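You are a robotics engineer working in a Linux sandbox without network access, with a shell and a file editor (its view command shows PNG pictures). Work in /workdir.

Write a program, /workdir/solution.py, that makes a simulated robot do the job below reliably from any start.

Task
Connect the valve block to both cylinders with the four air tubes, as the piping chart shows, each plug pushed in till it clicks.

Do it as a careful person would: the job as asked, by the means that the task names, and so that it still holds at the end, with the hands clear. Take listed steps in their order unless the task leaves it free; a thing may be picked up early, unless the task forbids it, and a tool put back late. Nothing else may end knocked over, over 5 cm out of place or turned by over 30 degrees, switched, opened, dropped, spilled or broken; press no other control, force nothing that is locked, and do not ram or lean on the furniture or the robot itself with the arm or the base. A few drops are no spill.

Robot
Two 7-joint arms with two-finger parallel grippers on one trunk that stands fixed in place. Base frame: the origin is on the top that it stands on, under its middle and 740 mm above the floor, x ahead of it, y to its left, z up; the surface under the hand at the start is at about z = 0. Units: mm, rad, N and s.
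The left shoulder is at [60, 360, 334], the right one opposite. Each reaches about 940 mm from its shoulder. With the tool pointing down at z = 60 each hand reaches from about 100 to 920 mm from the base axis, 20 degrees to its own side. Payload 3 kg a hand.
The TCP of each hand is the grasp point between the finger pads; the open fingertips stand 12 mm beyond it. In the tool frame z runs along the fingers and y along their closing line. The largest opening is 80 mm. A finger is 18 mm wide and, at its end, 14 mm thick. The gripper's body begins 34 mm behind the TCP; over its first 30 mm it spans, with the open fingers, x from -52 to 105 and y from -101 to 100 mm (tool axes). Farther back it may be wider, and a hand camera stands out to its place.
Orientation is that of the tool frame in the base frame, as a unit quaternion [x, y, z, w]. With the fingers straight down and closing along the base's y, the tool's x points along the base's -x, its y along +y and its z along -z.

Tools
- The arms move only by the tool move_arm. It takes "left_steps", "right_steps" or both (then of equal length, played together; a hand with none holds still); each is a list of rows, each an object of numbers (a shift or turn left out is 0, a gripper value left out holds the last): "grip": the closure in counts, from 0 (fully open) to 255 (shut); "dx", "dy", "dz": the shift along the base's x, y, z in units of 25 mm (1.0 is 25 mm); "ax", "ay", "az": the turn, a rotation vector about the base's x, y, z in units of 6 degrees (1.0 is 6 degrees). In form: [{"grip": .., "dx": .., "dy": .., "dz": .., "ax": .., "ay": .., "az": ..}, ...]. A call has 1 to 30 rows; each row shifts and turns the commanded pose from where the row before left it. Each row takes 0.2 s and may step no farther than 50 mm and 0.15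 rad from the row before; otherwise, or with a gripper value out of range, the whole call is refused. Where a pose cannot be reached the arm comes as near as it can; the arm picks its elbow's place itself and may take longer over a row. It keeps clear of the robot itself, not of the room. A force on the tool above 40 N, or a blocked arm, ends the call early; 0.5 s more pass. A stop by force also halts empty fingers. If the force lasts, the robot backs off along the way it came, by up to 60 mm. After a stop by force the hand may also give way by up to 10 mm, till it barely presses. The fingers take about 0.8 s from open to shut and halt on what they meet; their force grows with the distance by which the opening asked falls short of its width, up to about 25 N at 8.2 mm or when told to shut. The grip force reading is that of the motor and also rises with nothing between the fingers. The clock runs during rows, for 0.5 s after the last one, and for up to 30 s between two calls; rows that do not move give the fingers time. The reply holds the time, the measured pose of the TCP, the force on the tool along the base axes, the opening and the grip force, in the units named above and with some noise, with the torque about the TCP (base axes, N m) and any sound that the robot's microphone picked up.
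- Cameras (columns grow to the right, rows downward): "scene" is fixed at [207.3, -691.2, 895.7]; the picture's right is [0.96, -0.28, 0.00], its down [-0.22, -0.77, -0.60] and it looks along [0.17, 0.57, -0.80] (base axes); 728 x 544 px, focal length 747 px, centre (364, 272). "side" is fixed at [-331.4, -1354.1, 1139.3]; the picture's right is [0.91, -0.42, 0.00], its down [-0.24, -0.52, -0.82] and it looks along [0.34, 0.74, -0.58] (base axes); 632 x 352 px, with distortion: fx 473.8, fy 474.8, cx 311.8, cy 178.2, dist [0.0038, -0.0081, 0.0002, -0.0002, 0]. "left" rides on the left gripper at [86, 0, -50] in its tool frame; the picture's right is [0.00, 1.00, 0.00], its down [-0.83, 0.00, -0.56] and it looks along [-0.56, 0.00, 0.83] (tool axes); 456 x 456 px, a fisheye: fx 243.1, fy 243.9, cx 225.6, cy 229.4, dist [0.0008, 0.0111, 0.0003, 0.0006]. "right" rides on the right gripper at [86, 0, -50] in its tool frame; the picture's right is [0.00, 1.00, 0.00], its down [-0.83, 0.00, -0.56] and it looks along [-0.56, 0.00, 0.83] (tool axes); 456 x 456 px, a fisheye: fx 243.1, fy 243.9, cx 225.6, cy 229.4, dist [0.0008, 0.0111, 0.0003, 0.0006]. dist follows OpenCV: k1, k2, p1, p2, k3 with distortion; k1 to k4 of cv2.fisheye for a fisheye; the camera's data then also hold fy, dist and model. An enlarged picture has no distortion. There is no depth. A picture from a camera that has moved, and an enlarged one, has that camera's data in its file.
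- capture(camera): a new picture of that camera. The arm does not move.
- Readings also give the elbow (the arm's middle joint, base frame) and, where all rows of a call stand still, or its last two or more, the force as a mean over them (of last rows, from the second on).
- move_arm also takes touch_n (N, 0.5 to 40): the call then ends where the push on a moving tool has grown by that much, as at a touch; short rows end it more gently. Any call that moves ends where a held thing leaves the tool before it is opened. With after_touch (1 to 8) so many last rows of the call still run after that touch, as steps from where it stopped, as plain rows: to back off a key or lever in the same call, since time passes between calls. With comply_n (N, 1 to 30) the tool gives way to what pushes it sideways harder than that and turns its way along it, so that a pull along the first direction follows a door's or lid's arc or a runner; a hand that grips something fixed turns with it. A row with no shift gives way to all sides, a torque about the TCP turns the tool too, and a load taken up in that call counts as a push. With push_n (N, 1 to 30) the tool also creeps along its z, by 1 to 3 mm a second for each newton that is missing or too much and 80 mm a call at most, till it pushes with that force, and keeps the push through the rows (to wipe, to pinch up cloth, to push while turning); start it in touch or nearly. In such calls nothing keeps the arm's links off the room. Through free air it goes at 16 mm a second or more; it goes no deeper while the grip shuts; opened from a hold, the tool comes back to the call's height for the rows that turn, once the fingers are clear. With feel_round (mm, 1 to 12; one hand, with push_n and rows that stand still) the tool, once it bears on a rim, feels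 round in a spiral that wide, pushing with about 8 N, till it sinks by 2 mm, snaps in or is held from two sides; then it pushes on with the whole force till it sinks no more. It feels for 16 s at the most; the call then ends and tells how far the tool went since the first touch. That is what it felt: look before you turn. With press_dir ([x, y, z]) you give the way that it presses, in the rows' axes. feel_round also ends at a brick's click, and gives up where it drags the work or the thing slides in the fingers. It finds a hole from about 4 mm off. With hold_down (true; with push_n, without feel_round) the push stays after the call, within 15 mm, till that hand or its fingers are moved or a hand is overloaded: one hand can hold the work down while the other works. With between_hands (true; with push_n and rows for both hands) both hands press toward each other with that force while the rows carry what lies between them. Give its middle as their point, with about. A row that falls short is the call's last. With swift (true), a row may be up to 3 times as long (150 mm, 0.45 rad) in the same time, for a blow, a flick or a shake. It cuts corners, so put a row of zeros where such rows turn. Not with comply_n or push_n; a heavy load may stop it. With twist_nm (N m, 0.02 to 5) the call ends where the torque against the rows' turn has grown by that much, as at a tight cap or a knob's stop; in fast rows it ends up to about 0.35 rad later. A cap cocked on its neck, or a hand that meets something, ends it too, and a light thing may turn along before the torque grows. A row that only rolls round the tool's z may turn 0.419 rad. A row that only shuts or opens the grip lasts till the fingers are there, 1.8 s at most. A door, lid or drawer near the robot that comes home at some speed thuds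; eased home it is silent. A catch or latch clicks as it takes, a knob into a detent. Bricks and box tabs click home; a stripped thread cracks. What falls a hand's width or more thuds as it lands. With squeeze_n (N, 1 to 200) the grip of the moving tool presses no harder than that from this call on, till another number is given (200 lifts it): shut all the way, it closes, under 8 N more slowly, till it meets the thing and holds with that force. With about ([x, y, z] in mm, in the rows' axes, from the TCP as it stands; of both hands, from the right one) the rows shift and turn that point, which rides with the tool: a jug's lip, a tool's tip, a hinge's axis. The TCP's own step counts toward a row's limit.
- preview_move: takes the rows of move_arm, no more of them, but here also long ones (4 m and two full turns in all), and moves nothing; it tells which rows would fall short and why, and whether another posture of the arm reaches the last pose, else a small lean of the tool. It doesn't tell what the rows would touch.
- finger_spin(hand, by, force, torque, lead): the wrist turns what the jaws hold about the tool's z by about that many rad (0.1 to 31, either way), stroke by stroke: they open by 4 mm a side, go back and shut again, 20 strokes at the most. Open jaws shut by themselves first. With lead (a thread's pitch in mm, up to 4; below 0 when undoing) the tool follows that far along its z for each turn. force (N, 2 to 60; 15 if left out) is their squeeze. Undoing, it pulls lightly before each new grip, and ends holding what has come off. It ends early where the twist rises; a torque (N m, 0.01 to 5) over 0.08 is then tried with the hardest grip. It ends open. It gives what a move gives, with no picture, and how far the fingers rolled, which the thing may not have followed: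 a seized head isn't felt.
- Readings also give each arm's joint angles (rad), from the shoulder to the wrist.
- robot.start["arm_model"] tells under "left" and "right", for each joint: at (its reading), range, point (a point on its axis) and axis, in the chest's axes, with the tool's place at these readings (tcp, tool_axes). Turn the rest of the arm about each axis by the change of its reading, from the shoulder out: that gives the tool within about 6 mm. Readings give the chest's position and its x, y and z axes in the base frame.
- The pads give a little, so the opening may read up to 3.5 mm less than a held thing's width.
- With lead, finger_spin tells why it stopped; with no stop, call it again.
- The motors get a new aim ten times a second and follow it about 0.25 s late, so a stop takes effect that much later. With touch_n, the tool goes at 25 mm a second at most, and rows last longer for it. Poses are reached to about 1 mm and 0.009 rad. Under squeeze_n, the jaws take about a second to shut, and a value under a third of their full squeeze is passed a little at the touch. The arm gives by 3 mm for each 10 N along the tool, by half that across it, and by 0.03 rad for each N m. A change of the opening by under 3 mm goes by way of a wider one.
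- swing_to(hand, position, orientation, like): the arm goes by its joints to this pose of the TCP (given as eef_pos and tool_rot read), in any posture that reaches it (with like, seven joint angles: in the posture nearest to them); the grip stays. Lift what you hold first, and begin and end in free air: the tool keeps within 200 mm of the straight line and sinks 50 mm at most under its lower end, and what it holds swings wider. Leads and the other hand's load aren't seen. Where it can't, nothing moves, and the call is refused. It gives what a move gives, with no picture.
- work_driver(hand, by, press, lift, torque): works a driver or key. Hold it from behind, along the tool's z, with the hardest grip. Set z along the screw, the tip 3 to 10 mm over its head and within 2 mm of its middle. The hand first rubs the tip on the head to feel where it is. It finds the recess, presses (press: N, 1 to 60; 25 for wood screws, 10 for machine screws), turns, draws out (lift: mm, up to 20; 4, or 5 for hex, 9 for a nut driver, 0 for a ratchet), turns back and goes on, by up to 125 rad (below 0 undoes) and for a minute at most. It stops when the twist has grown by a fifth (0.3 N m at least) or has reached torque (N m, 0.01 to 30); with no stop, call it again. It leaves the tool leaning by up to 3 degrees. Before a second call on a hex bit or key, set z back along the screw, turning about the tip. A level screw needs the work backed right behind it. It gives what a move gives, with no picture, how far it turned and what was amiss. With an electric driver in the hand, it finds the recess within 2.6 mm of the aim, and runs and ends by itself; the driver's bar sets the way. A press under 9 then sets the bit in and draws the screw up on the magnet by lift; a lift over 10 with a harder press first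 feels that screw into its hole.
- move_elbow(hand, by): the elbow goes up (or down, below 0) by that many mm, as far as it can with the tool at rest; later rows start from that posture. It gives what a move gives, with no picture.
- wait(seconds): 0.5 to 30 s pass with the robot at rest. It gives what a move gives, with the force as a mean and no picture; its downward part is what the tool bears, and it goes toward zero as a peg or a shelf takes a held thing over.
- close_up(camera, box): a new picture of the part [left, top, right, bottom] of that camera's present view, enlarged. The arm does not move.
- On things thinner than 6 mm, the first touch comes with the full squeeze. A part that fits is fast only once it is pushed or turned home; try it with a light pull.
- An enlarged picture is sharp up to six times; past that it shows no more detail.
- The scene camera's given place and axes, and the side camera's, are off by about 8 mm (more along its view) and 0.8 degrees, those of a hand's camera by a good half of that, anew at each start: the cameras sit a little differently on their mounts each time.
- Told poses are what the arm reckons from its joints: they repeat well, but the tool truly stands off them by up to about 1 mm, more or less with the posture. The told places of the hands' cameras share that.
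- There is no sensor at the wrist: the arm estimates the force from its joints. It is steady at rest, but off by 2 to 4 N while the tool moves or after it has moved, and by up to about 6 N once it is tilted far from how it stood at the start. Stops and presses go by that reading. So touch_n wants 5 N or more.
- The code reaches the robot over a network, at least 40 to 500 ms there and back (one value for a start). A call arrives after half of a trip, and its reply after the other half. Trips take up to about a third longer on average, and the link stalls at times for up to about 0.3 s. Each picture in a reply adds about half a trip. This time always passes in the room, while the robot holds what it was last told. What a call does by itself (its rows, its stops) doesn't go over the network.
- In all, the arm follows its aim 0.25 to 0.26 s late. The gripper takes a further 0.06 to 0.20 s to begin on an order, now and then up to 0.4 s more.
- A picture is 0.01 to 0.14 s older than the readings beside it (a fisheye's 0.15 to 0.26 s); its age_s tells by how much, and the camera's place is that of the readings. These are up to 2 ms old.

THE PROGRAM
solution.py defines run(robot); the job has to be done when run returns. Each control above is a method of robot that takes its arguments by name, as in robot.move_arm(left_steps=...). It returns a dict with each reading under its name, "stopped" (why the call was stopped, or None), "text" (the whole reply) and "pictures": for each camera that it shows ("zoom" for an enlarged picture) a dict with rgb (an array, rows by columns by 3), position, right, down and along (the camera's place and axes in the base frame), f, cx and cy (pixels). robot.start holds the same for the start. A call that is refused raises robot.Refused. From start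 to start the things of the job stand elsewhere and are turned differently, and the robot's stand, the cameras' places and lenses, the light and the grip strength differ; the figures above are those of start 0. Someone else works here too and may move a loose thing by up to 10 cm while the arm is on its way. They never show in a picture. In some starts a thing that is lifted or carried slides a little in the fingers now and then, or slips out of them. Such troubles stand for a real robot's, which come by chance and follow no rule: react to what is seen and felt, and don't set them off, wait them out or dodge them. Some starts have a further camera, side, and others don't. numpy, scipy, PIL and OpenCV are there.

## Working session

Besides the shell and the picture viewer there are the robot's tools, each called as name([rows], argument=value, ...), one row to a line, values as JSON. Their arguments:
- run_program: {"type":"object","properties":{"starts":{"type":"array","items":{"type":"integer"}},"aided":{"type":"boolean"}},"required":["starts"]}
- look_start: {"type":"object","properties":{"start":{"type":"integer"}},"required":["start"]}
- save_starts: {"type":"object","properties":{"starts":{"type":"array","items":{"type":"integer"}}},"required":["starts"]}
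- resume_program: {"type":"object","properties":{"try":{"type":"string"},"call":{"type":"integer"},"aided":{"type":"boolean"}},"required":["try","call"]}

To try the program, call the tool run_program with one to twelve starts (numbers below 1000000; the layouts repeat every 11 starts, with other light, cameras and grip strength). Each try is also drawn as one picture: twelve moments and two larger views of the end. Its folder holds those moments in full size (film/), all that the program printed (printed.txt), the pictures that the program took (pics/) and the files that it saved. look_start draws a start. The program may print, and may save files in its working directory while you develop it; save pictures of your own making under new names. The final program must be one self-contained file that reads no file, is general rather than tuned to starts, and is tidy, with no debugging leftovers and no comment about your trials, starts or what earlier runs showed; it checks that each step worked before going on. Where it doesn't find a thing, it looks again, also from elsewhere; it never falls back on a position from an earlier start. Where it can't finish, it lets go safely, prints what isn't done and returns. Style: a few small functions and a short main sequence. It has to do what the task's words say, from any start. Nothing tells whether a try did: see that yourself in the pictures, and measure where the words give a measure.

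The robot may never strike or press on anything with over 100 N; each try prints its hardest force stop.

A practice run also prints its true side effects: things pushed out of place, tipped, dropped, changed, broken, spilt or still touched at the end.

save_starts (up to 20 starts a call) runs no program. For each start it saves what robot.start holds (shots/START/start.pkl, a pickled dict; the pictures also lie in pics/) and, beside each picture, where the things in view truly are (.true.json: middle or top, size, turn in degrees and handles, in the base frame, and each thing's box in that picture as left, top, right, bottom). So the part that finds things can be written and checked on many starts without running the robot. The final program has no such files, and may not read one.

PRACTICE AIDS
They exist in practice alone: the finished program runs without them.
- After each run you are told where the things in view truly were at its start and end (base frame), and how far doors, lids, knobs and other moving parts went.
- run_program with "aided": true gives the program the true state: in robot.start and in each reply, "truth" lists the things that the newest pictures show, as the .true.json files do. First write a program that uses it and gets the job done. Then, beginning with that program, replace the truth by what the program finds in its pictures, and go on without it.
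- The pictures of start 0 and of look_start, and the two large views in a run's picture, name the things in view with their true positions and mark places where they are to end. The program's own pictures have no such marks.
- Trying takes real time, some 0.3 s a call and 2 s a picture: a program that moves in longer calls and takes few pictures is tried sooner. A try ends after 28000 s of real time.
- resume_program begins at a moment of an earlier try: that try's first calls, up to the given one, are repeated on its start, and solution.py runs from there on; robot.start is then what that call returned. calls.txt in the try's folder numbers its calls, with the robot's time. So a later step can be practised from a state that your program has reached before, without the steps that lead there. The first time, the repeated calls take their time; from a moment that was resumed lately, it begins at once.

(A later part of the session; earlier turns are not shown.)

run_program(starts=[4,5,6], aided=true)

```text
start 4: the program ran to its end; ended at 101 s after 718 calls; force stops 0; side effects: none; picture: runs/020_start4/film.png
truly, at the start (base frame, mm): blue air tube middle [235.0, -139.0, 4.0]; blue tube plug middle [280.0, 63.0, 7.0], turned -61.0 degrees; blue tube plug middle [171.0, -336.0, 7.0], turned -94.0 degrees; black air tube middle [99.0, -67.0, 4.0]; black tube plug middle [53.0, 135.0, 7.0], turned -75.0 degrees; black tube plug middle [138.0, -270.0, 7.0], turned -57.0 degrees; blue air tube middle [174.0, -19.0, 4.0]; blue tube plug middle [153.0, 187.0, 7.0], turned -86.0 degrees; blue tube plug middle [184.0, -225.0, 7.0], turned -81.0 degrees; black air tube middle [221.0, -73.0, 9.0]; black tube plug middle [228.0, 134.0,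 7.0], turned 172.0 degrees; black tube plug middle [247.0, -277.0, 7.0], turned 14.0 degrees; leaflet middle [529.0, -445.0, 133.0], turned -90.0 degrees; piping chart middle [526.0, 14.0, 133.0], turned -90.0 degrees; fuse carton middle [500.0, 310.0, 23.0], turned -85.0 degrees; shim carton middle [595.0, 315.0, 23.0], turned -93.0 degrees
truly, at the end (base frame, mm): blue air tube middle [235.0, -139.0, 4.0]; blue tube plug middle [280.0, 63.0, 7.0], turned -61.0 degrees; blue tube plug middle [171.0, -336.0, 7.0], turned -94.0 degrees; black air tube middle [99.0, -67.0, 4.0]; black tube plug middle [53.0, 135.0, 7.0], turned -75.0 degrees; black tube plug middle [138.0, -270.0, 7.0], turned -57.0 degrees; blue air tube middle [174.0, -19.0, 4.0]; blue tube plug middle [153.0, 187.0, 7.0], turned -86.0 degrees; blue tube plug middle [184.0, -225.0, 7.0], turned -81.0 degrees; black air tube middle [221.0, -73.0, 9.0]; black tube plug middle [228.0, 134.0, 7.0], turned 172.0 degrees; black tube plug middle [247.0, -277.0, 7.0], turned 14.0 degrees; piping chart middle [526.0, 14.0, 133.0], turned -90.0 degrees

start 5: the program ran to its end; ended at 195 s after 718 calls; force stops 0; side effects: none; picture: runs/020_start5/film.png
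truly, at the start (base frame, mm): blue air tube middle [41.0, -34.0, 4.0]; blue tube plug middle [69.0, 171.0, 7.0], turned -95.0 degrees; blue tube plug middle [4.0, -238.0, 7.0], turned -78.0 degrees; black air tube middle [140.0, -64.0, 4.0]; black tube plug middle [131.0, 143.0, 7.0], turned -85.0 degrees; black tube plug middle [141.0, -271.0, 7.0], turned -68.0 degrees; blue air tube middle [278.0, -137.0, 6.0]; blue tube plug middle [283.0, 70.0, 7.0], turned 174.0 degrees; blue tube plug middle [273.0, -345.0, 7.0], turned -1.0 degrees; black air tube middle [238.0, -71.0, 4.0]; black tube plug middle [245.0, 136.0, 7.0], turned -89.0 degrees; black tube plug middle [223.0, -277.0, 7.0], turned -72.0 degrees; leaflet middle [529.0, -445.0, 133.0], turned -90.0 degrees; piping chart middle [522.0, 6.0, 133.0], turned -93.0 degrees; filter bowl middle [200.0, -450.0, 111.0], turned -90.0 degrees; baffle nut middle [200.0, -450.0, 106.0], turned -90.0 degrees
truly, at the end (base frame, mm): blue air tube middle [41.0, -34.0, 4.0]; blue tube plug middle [69.0, 171.0, 7.0], turned -95.0 degrees; blue tube plug middle [4.0, -238.0, 7.0], turned -78.0 degrees; black air tube middle [140.0, -64.0, 4.0]; black tube plug middle [131.0, 143.0, 7.0], turned -85.0 degrees; black tube plug middle [141.0, -271.0, 7.0], turned -68.0 degrees; blue air tube middle [278.0, -137.0, 6.0]; blue tube plug middle [283.0, 70.0, 7.0], turned 174.0 degrees; blue tube plug middle [273.0, -345.0, 7.0], turned -1.0 degrees; black air tube middle [238.0, -71.0, 4.0]; black tube plug middle [245.0, 136.0, 7.0], turned -89.0 degrees; black tube plug middle [223.0, -277.0, 7.0], turned -72.0 degrees; piping chart middle [522.0, 6.0, 133.0], turned -93.0 degrees

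start 6: the program ran to its end; ended at 215 s after 718 calls; force stops 0; side effects: none; picture: runs/020_start6/film.png
truly, at the start (base frame, mm): blue air tube middle [182.0, -218.0, 4.0]; blue tube plug middle [156.0, -13.0, 7.0], turned -80.0 degrees; blue tube plug middle [200.0, -424.0, 7.0], turned -63.0 degrees; black air tube middle [120.0, -51.0, 4.0]; black tube plug middle [84.0, 152.0, 7.0], turned -77.0 degrees; black tube plug middle [148.0, -257.0, 7.0], turned -60.0 degrees; blue air tube middle [174.0, -29.0, 4.0]; blue tube plug middle [127.0, 173.0, 7.0], turned -74.0 degrees; blue tube plug middle [213.0, -232.0, 7.0], turned -57.0 degrees; black air tube middle [259.0, -172.0, 4.0]; black tube plug middle [274.0, 34.0, 7.0], turned -92.0 degrees; black tube plug middle [236.0, -378.0, 7.0], turned -74.0 degrees; piping chart middle [544.0, -100.0, 133.0], turned -90.0 degrees; filter bowl middle [200.0, -550.0, 111.0], turned -90.0 degrees; baffle nut middle [200.0, -550.0, 106.0], turned -90.0 degrees; leaflet middle [529.0, -545.0, 133.0], turned -90.0 degrees
truly, at the end (base frame, mm): blue air tube middle [182.0, -218.0, 4.0]; blue tube plug middle [156.0, -13.0, 7.0], turned -80.0 degrees; black air tube middle [120.0, -51.0, 4.0]; black tube plug middle [84.0, 152.0, 7.0], turned -77.0 degrees; black tube plug middle [148.0, -257.0, 7.0], turned -60.0 degrees; blue air tube middle [174.0, -29.0, 4.0]; blue tube plug middle [127.0, 173.0, 7.0], turned -74.0 degrees; blue tube plug middle [213.0, -232.0, 7.0], turned -57.0 degrees; black air tube middle [259.0, -172.0, 4.0]; black tube plug middle [274.0, 34.0, 7.0], turned -92.0 degrees; black tube plug middle [236.0, -378.0, 7.0], turned -74.0 degrees; filter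 bowl middle [200.0, -550.0, 111.0], turned -90.0 degrees; baffle nut middle [200.0, -550.0, 106.0], turned -90.0 degrees; bowl guard middle [200.0, -550.0, 97.0], turned -90.0 degrees; scrap tray middle [260.0, -685.0, 13.0], turned -90.0 degrees; clogged filter element middle [200.0, -550.0, 80.0], turned -90.0 degrees
```

```bash
cd /workdir; head -qn1 runs/020_start{4,5,6}/log.txt; paste runs/020_start{4,5,6}/log.txt | tail -n +3 | grep -v ys
```

```text
[ 379.6 -379.4  600.6    0.     0. ] [-0.  -0.6 -0.   2.  -0.   1.8 -0. ] [ -62.  -359.9  637.2]
[ 290.3 -221.1  849.3   29.8   41.9] [ 0.2 -0.8  0.1  1.6  0.2  1.6 -0.1] [ -97.9 -384.9  619. ]
[ 309.4 -790.4  399.7  -60.1    0.1] [-1.  -0.2 -0.   2.1 -0.   1.2  0. ] [  68.9 -378.   660. ]
0 220 ....BOBBOO .....OBBOO ......BBBO ........OO	0 220 ....BBBBOO .....BOBOO ......OBBB ........BB	0 220 ....BOOOOO .....OOOOO .....OOOOO .....OOOOO
0 190 ...BBBOOOO ....BOBOOO ......BBBB ......BOOO	0 190 ...BBOOOOO ....BOOOOO ......BBBB ......BBBB	0 190 ...OOOOOOO ....OOOOOO ....OOOOOO ....OOOOOO
0 160 ..BBBOOOOO ....OOBOBO ....OOOBOO ....OOOOOO	0 160 ..BBBOOOOO ....BOOOOO ....BOBBBB ....BBBBOO	0 160 ..BOOOOOOO ...OOOOOOO ...OOOOOOO ...OOOOOOO
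0 120 ..OOOOOOOO ..OOOOOOOO ..OOOOOOOO ..OOOOOOOO	0 120 ..BOBOOOOO ...OOOOOOO ...OOOOOOO ...OOOOOOO	0 120 ..OOOOOOOO ..OOOOOOOO ...OOOOOOO ...OOOOOOO
0  80 .OOOOOOOOO .OOOOOOOOO .OOOOOOOOO .OOOOOOOOO	0  80 ..OOOOOOOO ..OOOOOOOO .OOOOOOOOO .OOOOOOOOO	0  80 ..BOOOOOOO ...OOOOOOO ...OOOOOOO ...OOOOOOO
0  40 .OOOOOOOOO .OOOOOOOOO .OOOOOOOOO .OOOOOOOOO	0  40 .OOOOOOOOO .OOOOOOOOO .OOOOOOOOO .OOOOOOOOO	0  40 ...BOOOOOO ...BOOOOOO ...BOOOOOO ..BBOOOOOO
20 220 ....BBBBBO ......BBBO .......BBB .........B	20 220 ....BBBBBO ......BBBB .......BOO .........B	20 220 ....BBBOOO .....BBBBO .......OOB .........B
20 190 ...BBBBOOO .....BBBBB ......OBBB ........BB	20 190 ...BBBBOOO .....BBBBB ......BOOO ........BB	20 190 ...BBBBOOO .....BBBBB ......BBBB ........BB
20 160 ...BBBBOOO ....BBBBBB ......OOOO ......BBBB	20 160 ...BBBBOOO ....BBBBBB ......BBOO ......BBBB	20 160 ...BBBBOOO ....BBBBBB ......BBBB ......BOOO
20 120 ...BBBBBBB ....BBBBBB ....BBBBBB ....BBBBBB	20 120 ...BBBBBBB ....BBBBBB ....BBBBBB ....BBBBBB	20 120 ...BBBBBBB ....BBBBBB ....BBBBBB ....BBBOOO
20  80 B..BBBBOBO ....BBBBBB ....BOBBBB ....BBOBBB	20  80 B..BBBBBBB ....BBBBBB ....BOBBBB ....BBOOBB	20  80 B..BBBBBBB ....BBBBBB ....BOBBBB ....BBBOOO
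20  40 B..BBBBBOO B...BOOBBB BBB.BOOOOO B...BBBBOO	20  40 B..BBBBBBB B...BOBBBB BB..BOOOBB B...BBBBOO	20  40 B..BBBBBBB B...BBBBBB .BB.BBBBBB B...BBBBBO
-90 460 ............. ............. .............	-90 460 ............. ............. .............	-90 460 ............. ............. ............O
-90 300 ............. J..........OO JJJ........OO	-90 300 ............. J...........O JJJ........OO	-90 300 ............O J..........OO JJJ........OO
-90 120 JJ........... J............ BB..........B	-90 120 JJ........... J............ BB..........B	-90 120 JJ........... B............ BB..........B
-150 460 ............. ............. .............	-150 460 ............. ............. .............	-150 460 ............. ............. .............
-230 460 ............J ............J .............	-230 460 ............J ............J .............	-230 460 ............J ............O ..........OOO
-230 250 ............. ............. .........OOOO	-230 250 ............. ............. .........OOOO	-230 250 ...........OO .........OOOO .........OOOO
```

```bash
cd /workdir && ls && cat build.sh && wc -l src/* dev/*.py && cat src/a_head.py src/b_cam.py
```

```text
__pycache__
build.sh
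dev
mont.py
pics
runs
shots
solution.py
src
start0
v
#!/bin/bash
# build.sh [final|dev|lite|exp FILE]
cd /workdir
cat src/*.py > solution.py
if [ "$1" = exp ]; then cat dev/dbg.py $2 >> solution.py
elif [ "$1" != final ]; then echo "INHAND=$([ "$1" = lite ] && echo False || echo True)" >> solution.py; cat dev/dbg.py dev/wrap.py >> solution.py; fi
python -m py_compile solution.py
   33 src/a_head.py
  131 src/b_cam.py
  190 src/c_map.py
   94 src/d_arm.py
  273 src/e_plan.py
  226 src/f_act.py
   81 dev/base.py
   32 dev/cam.py
   21 dev/dbg.py
   21 dev/e1.py
   24 dev/e10.py
   51 dev/e11.py
   34 dev/e12.py
   77 dev/e13.py
   25 dev/e14.py
   38 dev/e2.py
   38 dev/e3.py
   40 dev/e4.py
   11 dev/e5.py
   15 dev/e6.py
   22 dev/e7.py
   30 dev/e8.py
   25 dev/e9.py
    8 dev/fk.py
   16 dev/t_cal.py
   25 dev/t_col.py
   29 dev/t_fit.py
   13 dev/t_map.py
   18 dev/t_plan.py
   21 dev/t_reach.py
   22 dev/t_scan.py
   21 dev/vo.py
   70 dev/wrap.py
 1775 total
"""Connect the valve block to both cylinders with the four air tubes."""
import itertools

import cv2
import numpy as np
from scipy.ndimage import map_coordinates
from scipy.optimize import least_squares
from scipy.spatial.distance import cdist
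from scipy.spatial.transform import Rotation

# The piping chart, and each port's place along the block's face (mm, to the left).
CHART = {"blue": [("1A", "STOPPER OUT"), ("CLAMP OUT", "2A")],
         "black": [("1B", "STOPPER IN"), ("CLAMP IN", "2B")]}
PORTS = {"CLAMP IN": 196, "CLAMP OUT": 124, "1A": 60, "1B": 20, "2A": -20, "2B": -60,
         "STOPPER OUT": -124, "STOPPER IN": -196}
PORT_HEIGHT = 45.0
UP = np.array([0.0, 0.0, 1.0])


def heading(yaw):
    """Level unit vector(s) at an angle in degrees."""
    a = np.radians(yaw)
    return np.stack([np.cos(a), np.sin(a), np.zeros_like(a)], -1)


def bearing(v):
    return np.degrees(np.arctan2(v[..., 1], v[..., 0]))


def wrap(angle):
    return (angle + 180) % 360 - 180


# ---------------------------------------------------------------- cameras and the block

class View:
    """A picture and its camera, corrected by the error of its mount (shift, turn)."""

    def __init__(self, picture, mount=np.zeros(6)):
        self.picture = picture
        axes = np.array([picture[k] for k in ("right", "down", "along")], float)
        self.position = np.asarray(picture["position"], float) + mount[:3] @ axes
        self.axes = Rotation.from_rotvec(mount[3:]).as_matrix() @ axes

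    def pixel(self, points):
        p = self.picture
        c = (points - self.position) @ self.axes.T
        if p.get("model") == "fisheye":
            r = np.maximum(np.hypot(c[..., 0], c[..., 1]), 1e-9)
            a = np.arctan2(r, c[..., 2])
            scale = a * np.polyval([*p["dist"][::-1], 1], a * a) / r
        else:
            scale = 1 / np.maximum(c[..., 2], 1e-3)
        return np.stack([p["cx"] + p["f"] * c[..., 0] * scale,
                         p["cy"] + p.get("fy", p["f"]) * c[..., 1] * scale], -1)

    def sample(self, points):
        """Colours at a grid of points, and how far inside the picture each one lies."""
        uv = self.pixel(points).astype(np.float32)
        rgb = np.asarray(self.picture["rgb"], np.float32)
        size = np.array(rgb.shape[1::-1]) - 1
        inside = np.minimum(uv, size - uv).min(-1)
        colours = cv2.remap(rgb, uv[..., 0], uv[..., 1], cv2.INTER_LINEAR,
                            borderMode=cv2.BORDER_REPLICATE)
        return colours + 4, inside

    def onto(self, points, z):
        """Where the lines of sight through these points meet the height z."""
        rays = points - self.position
        return self.position + rays * (z - self.position[2]) / rays[..., 2:]


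class Block:
    """The face with the eight ports: the middle of their row, and the way into them."""

    def __init__(self, pose):
        self.pose = np.array(pose, float)
        self.middle, self.yaw = self.pose[:3], self.pose[3]
        self.inward, self.left = heading(self.yaw), heading(self.yaw + 90)

    def port(self, name):
        return self.middle + PORTS[name] * self.left

    def collar(self, name):
        """Where the collar of a plug that is home in this port ends."""
        return self.port(name) - 33 * self.inward

    def local(self, points):
        """Depth behind the face, place along it and height over the table."""
        d = points - self.middle
        return np.stack([d @ self.inward, d @ self.left, d[..., 2] + PORT_HEIGHT], -1)


def grid(xs, ys, z):
    return np.stack(np.broadcast_arrays(xs[:, None], ys[None, :], float(z)), -1)


def blur(image, sigma):
    return cv2.GaussianBlur(image, (0, 0), sigma)


def blueness(rgb):
    return np.log(rgb[..., 2] / rgb[..., 0])


def radius_map(half, step=1.0):
    span = np.arange(-half, half + step / 2, step)
    return np.hypot(*np.meshgrid(span, span))


def find_block(view):
    """The pose at which all eight ports fall on blue spots, or None."""
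    xs, ys = np.arange(150.0, 560), np.arange(-600.0, 600)
    blue = blur(blueness(view.sample(grid(xs, ys, PORT_HEIGHT))[0]), 3)
    around = cv2.dilate(blue, (np.abs(radius_map(17) - 16) < 1).astype(np.uint8))
    spots = cv2.dilate(np.clip(blue - around, 0, 0.2), np.ones((5, 5)))
    best, pose = 0.7, None
    for yaw in np.arange(-30, 30.5, 0.5):
        shifts = [np.round(-s * heading(yaw + 90)[:2]).astype(int) for s in PORTS.values()]
        total = blur(sum(np.roll(spots, shift, (0, 1)) for shift in shifts), 1.5)
        i, j = np.unravel_index(total.argmax(), total.shape)
        if total[i, j] > best:
            best, pose = total[i, j], [xs[i], ys[j], PORT_HEIGHT, yaw]
    return pose and Block(pose)


def find_ring(view, block, name, reach):
    """The pixel at the middle of a port's blue ring, or None where it isn't seen."""
    step = 0.4
    span = np.arange(-12 - reach, 12 + reach + step / 2, step)
    patch = block.port(name) + span[:, None, None] * UP + span[None, :, None] * block.left
    rgb, inside = view.sample(patch)
    ring = blur((np.abs(radius_map(12, step) - 6) < 2.6).astype(np.float32), 1.2 / step)
    match = cv2.matchTemplate(blur(blueness(rgb), 1), ring, cv2.TM_CCOEFF_NORMED)
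    i, j = np.unravel_index(match.argmax(), match.shape)
    if inside.min() < 0 or match[i, j] < 0.7 or min(i, j) == 0 or max(i, j) == len(match) - 1:
        return None
    weight = np.maximum(match - 0.93 * match[i, j], 0)
    middle = len(ring) // 2
    centres = patch[middle:middle + len(match), middle:middle + len(match)]
    return view.pixel((centres * weight[..., None]).sum((0, 1)) / weight.sum())


def calibrate(pictures, block):
    """Fit the block's pose and the camera's mount to the rings seen from several sides."""
    mount = np.zeros(6)
    for reach in (14, 4):
        seen = [(p, name, find_ring(View(p, mount), block, name, reach))
                for p in pictures for name in PORTS]
        seen = [s for s in seen if s[2] is not None]
        if len(seen) < 14:
            return None

        def misfit(x):
            pixels = [View(p, x[4:]).pixel(Block(x[:4]).port(n)) - uv for p, n, uv in seen]
            return np.r_[np.ravel(pixels) / 0.4, x[4:7] / 5, x[7:] / 0.012, (x[2] - PORT_HEIGHT) / 0.5]

        x = least_squares(misfit, np.r_[block.pose, mount], loss="soft_l1", x_scale="jac").x
        block, mount = Block(x[:4]), x[4:]
    if np.median(np.abs(misfit(x))) > 2:
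        return None
    return block, mount
```

```bash
cd /workdir && cat src/c_map.py src/d_arm.py
```

```text
# ---------------------------------------------------------------- plugs and tubes

TUBE_LENGTH = 372.0     # between the collars
STRIDE = 4.0            # step in following a tube
LAST = 46               # a tube is kept as the points 0 to LAST
SHARE = np.linspace(0, 1, LAST + 1)


def ramp(value, low, high):
    return np.clip((value - low) / (high - low), 0, 1)


class Map:
    """What lies at height z, seen from above, at one pixel a millimetre."""

    def __init__(self, views, block, z, low, high):
        self.eye, self.low, self.z = views[0], np.array(low, float), z
        self.points = grid(np.arange(low[0], high[0]), np.arange(low[1], high[1]), z)
        tone = np.zeros(self.points.shape[:2] + (2,), np.float32)
        best = np.zeros(tone.shape[:2])
        for view in views:
            rgb, inside = view.sample(self.points)
            part = np.stack([np.log(rgb.mean(-1)), blueness(rgb)], -1)
            warm = (inside > 0) & (part[..., 1] < np.percentile(part[inside > 0, 1], 50))
            tone[inside > best] = (part - np.median(part[warm], 0))[inside > best]
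            best = np.maximum(best, inside)
        self.seen = best > 0
        place = block.local(self.points)
        self.open = (place[..., 0] < -7) | (np.abs(place[..., 1]) > 255)
        table = (self.seen & (np.abs(blur(tone[..., 1], 2)) < 0.15)).astype(np.float32)
        tone -= blur(tone * table[..., None], 20) / (blur(table, 20)[..., None] + 0.02)
        light, blue = np.moveaxis(blur(tone, 0.8), -1, 0)
        self.layers = {"brass": ramp(-blue, 0.2, 0.4), "blue": ramp(blue, 0.6, 1.0),
                       "filled": np.maximum(ramp(blue, 0.06, 0.24), ramp(-light, 0.5, 0.8))}
        self.layers["black"] = (ramp(-light, 0.2, 0.5) * ramp(blue, 0.0, 0.15)
                                * (1 - self.layers["blue"]))
        self.layers["filled"][~self.seen] = 1

    def at(self, layer, points):
        return map_coordinates(self.layers[layer], np.moveaxis(points[..., :2] - self.low, -1, 0),
                               order=1, mode="nearest")

    def plug_score(self, colour, rear, yaw):
        """How well a plug fits whose collar ends at rear and whose tip points along yaw."""
        along, across = heading(yaw)[..., None, :], heading(yaw + 90)[..., None, :]

        def mean(layer, ahead, aside):
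            s, t = np.array(list(itertools.product(ahead, aside))).T[..., None]
            return self.at(layer, rear[..., None, :] + s * along + t * across).mean(-1)

        def flanks(layer, ahead, aside):
            a, b = mean(layer, ahead, [aside]), mean(layer, ahead, [-aside])
            return 0.7 * np.minimum(a, b) + 0.3 * np.maximum(a, b)

        collar = mean(colour, (2, 6, 10), (-4.5, -1.5, 1.5, 4.5))
        body = mean("filled", (16, 22, 28), (-4.5, 0, 4.5))
        neck = mean(colour, (-4, -9, -14), (-1.5, 1.5)) - flanks(colour, (-3, -6, -9), 5.5)
        stem = mean("filled", (36, 41), (0,)) - flanks("filled", (38, 43, 48), 7)
        metal = 1 - mean(colour, (15, 19, 24), (-3, 0, 3))
        alone = 1 - flanks("filled", (6, 16, 26), 11)
        return collar * body * (0.3 * neck + 0.15 * stem + 0.35 * metal + 0.2 * alone)

    def refine(self, colour, rear, yaw):
        for step in (2, 1, 0.4):
            moves = np.array(list(itertools.product((-2, -1, 0, 1, 2), repeat=3))) * step
            rears, yaws = rear + moves * [1, 1, 0], yaw + 2 * moves[:, 2]
            scores = self.plug_score(colour, rears, yaws)
            weight = np.maximum(scores - scores.max() + 0.02, 0)
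            rear, yaw = np.average(rears, 0, weight), np.average(yaws, 0, weight)
        return End(rear, yaw, scores.max())

    def plugs(self, colour, allowed):
        """The likeliest loose plugs of one colour, best first."""
        cores = blur(self.layers[colour], 3)
        peaks = (cores > 0.55) & (cores > cv2.dilate(cores, np.ones((9, 9))) - 0.04) & allowed
        middles = self.points[::2, ::2][peaks[::2, ::2]][:, None]
        yaws = np.arange(0.0, 360, 10) + np.zeros(middles.shape[:1] + (1,))
        rears = middles - 6 * heading(yaws)
        scores = self.plug_score(colour, rears, yaws)
        found = []
        while len(found) < 10 and scores.size and scores.max() > 0.2:
            best = np.unravel_index(scores.argmax(), scores.shape)
            found.append(self.refine(colour, rears[best], yaws[best]))
            scores[(np.linalg.norm(rears - found[-1].rear, axis=-1) < 14)
                   & (np.abs(wrap(yaws - found[-1].yaw)) < 75)] = 0
            scores[best] = 0
        return found

    def trace(self, colour, start, ends):
        """Follow a tube from one end. Gives {end reached or None: (cost, points)}."""
        turns = np.array([0, -3, 3, -7, 7, -13, 13.0])
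        place, yaw, cost = start.rear[None], np.array([start.yaw + 180.0]), np.zeros(1)
        history, arrivals = [], {}

        def arrive(end, costs):
            i = costs.argmin()
            if costs[i] < arrivals.get(end, (1e3,))[0]:
                arrivals[end] = costs[i], len(history), i

        for n in range(1, int(1.2 * TUBE_LENGTH / STRIDE)):
            parent = np.repeat(np.arange(len(yaw)), len(turns))
            turn = np.tile(turns, len(yaw))
            yaw = yaw[parent] + turn
            place = place[parent] + STRIDE * heading(yaw - turn / 2)
            cost = cost[parent] + (turn / 9) ** 2 + self.at("off " + colour, place)
            order = np.argsort(cost)
            cell = np.round(np.c_[place[order, :2] / 1.5, yaw[order] % 360 / 6]) @ [1e6, 1e2, 1]
            keep = order[np.sort(np.unique(cell, return_index=True)[1])[:1200]]
            place, yaw, cost = place[keep], yaw[keep], cost[keep]
            history.append((place, parent[keep]))
            for end in [None, *ends] if n * STRIDE > 0.8 * TUBE_LENGTH else []:
                raised = sum(bool(e and e.port) for e in (start, end))
                length = ((n * STRIDE - TUBE_LENGTH * (1 + 0.045 * raised)) / (9 + 4 * raised)) ** 2
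                if end is None:
                    arrive(None, cost + 20 * length)
                elif end is not start:
                    miss = np.linalg.norm(place - end.rear, axis=-1)
                    arrive(end, cost + length + (miss / 3) ** 2 + (wrap(yaw - end.yaw) / 15) ** 2)
        paths = {}
        for end, (total, n, i) in arrivals.items():
            points = []
            for places, parents in history[:n][::-1]:
                points.append(places[i])
                i = parents[i]
            paths[end] = total, np.array([start.rear, *points[::-1]])
        return paths


class End:
    """A tube's plug: where its collar ends, the way it points, and the port that it is in."""

    def __init__(self, rear, yaw, score=1.0, port=None):
        self.rear, self.yaw, self.score, self.port = rear, wrap(yaw), score, port


class Tube:
    """A tube's middle line from its first end to its second. A hidden end is None."""

    def __init__(self, colour, ends, points):
        if ends[1] and ends[1].port and not ends[0].port:
            ends, points = ends[::-1], points[::-1]
        self.colour, self.ends = colour, ends
        self.ports = [e.port for e in ends if e and e.port]
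        along = np.linspace(0, 1, len(points))
        self.points = np.stack([np.interp(SHARE, along, c) for c in points.T], -1)
        self.points[:, 2] = (3 + 0 * SHARE,
                             24 + 21 * np.cos(np.pi * ramp(SHARE, 0, 0.85)),
                             PORT_HEIGHT - 10 * np.sin(np.pi * SHARE))[len(self.ports)]

    def tangent(self, i):
        return bearing(self.points[min(i + 1, LAST)] - self.points[max(i - 1, 0)])

    def solid(self):
        """Balls (x, y, z, radius) that cover the tube and its plugs."""
        balls = [np.c_[self.points, 3 + 0 * SHARE]]
        for end in filter(None, self.ends):
            middles = end.rear + np.outer([6, 13, 20, 26, 38, 45], heading(end.yaw))
            balls.append(np.c_[middles, [7, 8, 8, 8, 3, 3]])
        return np.concatenate(balls)


def find_tubes(table, block, colour, plugged):
    """The two tubes of one colour that together explain the map best."""
    bulky = cv2.morphologyEx(table.layers["filled"] * table.open, cv2.MORPH_OPEN, np.ones((31, 31)))
    own = blur(table.layers[colour] * (1 - bulky) * table.open, 1)
    table.layers["off " + colour] = (1 - own) * (3 - 2.2 * table.layers["filled"]) + 2 * ~table.open
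    fixed = [End(table.eye.onto(block.collar(p), table.z), block.yaw, port=p) for p in plugged]
    ends = fixed + [e for e in table.plugs(colour, table.open & (bulky < 0.7))
                    if all(np.linalg.norm(e.rear - f.rear) > 16 for f in fixed)]
    options = []
    for start in ends:
        for end, (cost, points) in table.trace(colour, start, ends).items():
            gain = sum(200 if e.port else 60 * (e.score - 0.15) for e in (start, end) if e)
            options.append((cost - gain, [start, end], points))

    def joint_cost(pair):
        (cost_a, ends_a, a), (cost_b, ends_b, b) = pair
        return cost_a + cost_b + 1.5 * (cdist(a, b).min(1) < 3).sum()

    pairs = [(a, b) for a, b in itertools.combinations(options, 2)
             if not any(e and e in b[1] for e in a[1])]
    best = min(pairs, key=joint_cost) if pairs else sorted(options, key=lambda o: o[0])[:1]
    tubes = [Tube(colour, ends, points) for cost, ends, points in best if cost < 40]
    for tube in tubes:
        tube.points = table.eye.onto(tube.points * [1, 1, 0] + table.z * UP, tube.points[:, 2:])
    for end in fixed:
        end.rear = block.collar(end.port)
    return tubes


# ---------------------------------------------------------------- moving an arm

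DOWN = Rotation.from_quat([0, 1, 0, 0])
LOOK = np.array([210.0, 0, 320, 0, -15])
LOOK_JOINTS = [1.0, -0.1, 0.1, 2.3, 0, 1.0, 1.1]
PARK_JOINTS = [-1.05, -0.2, 0, 2.1, 0, 1.24, 0]


def pose(point, yaw, pitch):
    """A tool pose. The fingers lean by pitch toward yaw; the camera is on the other side."""
    return np.array([*point, yaw, pitch], float)


def raised(p, z):
    return np.array([p[0], p[1], z, p[3], p[4]])


def attitude(p):
    return Rotation.from_euler("yz", [-p[4], p[3]], degrees=True) * DOWN


def row(shift=(0, 0, 0), turn=(0, 0, 0)):
    values = [*np.divide(shift, 25), *np.divide(turn, np.radians(6))]
    return dict(zip(("dx", "dy", "dz", "ax", "ay", "az"), map(float, values)))


def closure(opening):
    return int(round(255 * (1 - opening / 80)))


class Arm:
    def __init__(self, robot, name):
        self.robot, self.name, self.side = robot, name, 1 if name == "left" else -1
        self.reply, self.mount, self.block = robot.start, np.zeros(6), None

    def read(self, key):
        return np.array(self.reply[f"{self.name}_{key}"], float)

    def pose(self):
        turn = Rotation.from_quat(self.read("tool_rot"))
        yaw = bearing(turn.apply([0, 1, 0])) - 90
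        middle = -80 * self.side
        lean = turn.apply([0, 0, 1])
        pitch = np.degrees(np.arctan2(lean @ heading(yaw), -lean[2]))
        return pose(self.read("eef_pos"), middle + wrap(yaw - middle), pitch)

    def rows(self, poses, step, turn_step=8.0):
        at, turned = self.pose(), Rotation.from_quat(self.read("tool_rot"))
        rows = []
        for goal in poses:
            d = goal - at
            n = int(max(np.linalg.norm(d[:3]) / step, np.linalg.norm(d[3:]) / turn_step)) + 1
            for p in np.linspace(at, goal, n + 1)[1:]:
                rows.append(row(d[:3] / n, (attitude(p) * turned.inv()).as_rotvec()))
                turned = attitude(p)
            at = goal
        return rows

    def run(self, rows, **options):
        """Play rows. Gives the reason for an early stop, or None."""
        for i in range(0, len(rows), 30):
            self.reply = self.robot.move_arm(**{self.name + "_steps": rows[i:i + 30]}, **options)
            if self.reply["stopped"]:
                break
        return self.reply["stopped"]

    def go(self, *poses, step=40, **options):
        return self.run(self.rows(poses, step) + [row()] * (not options), **options)

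    def grip(self, opening):
        self.run([{"grip": closure(opening)}])
        return float(self.read("opening"))

    def heard(self, sound):
        return sound in str(self.reply.get("heard"))

    def can_reach(self, *poses):
        rows = next(r for r in (self.rows(poses, s, s / 3) for s in (60, 90, 135, 200, 400))
                    if len(r) <= 30)
        return "every row is in reach" in self.robot.preview_move(**{self.name + "_steps": rows})["text"]

    def swing(self, goal, joints):
        self.reply = self.robot.swing_to(hand=self.name, position=goal[:3].tolist(),
                                         orientation=attitude(goal).as_quat().tolist(), like=joints)

    def park(self):
        self.swing(pose([310, 790 * self.side, 400], 60 * self.side, 0), PARK_JOINTS)

    def picture(self, box=None):
        if box is None:
            return self.robot.capture(camera=self.name)["pictures"][self.name]
        return self.robot.close_up(camera=self.name, box=box)["pictures"]["zoom"]
```

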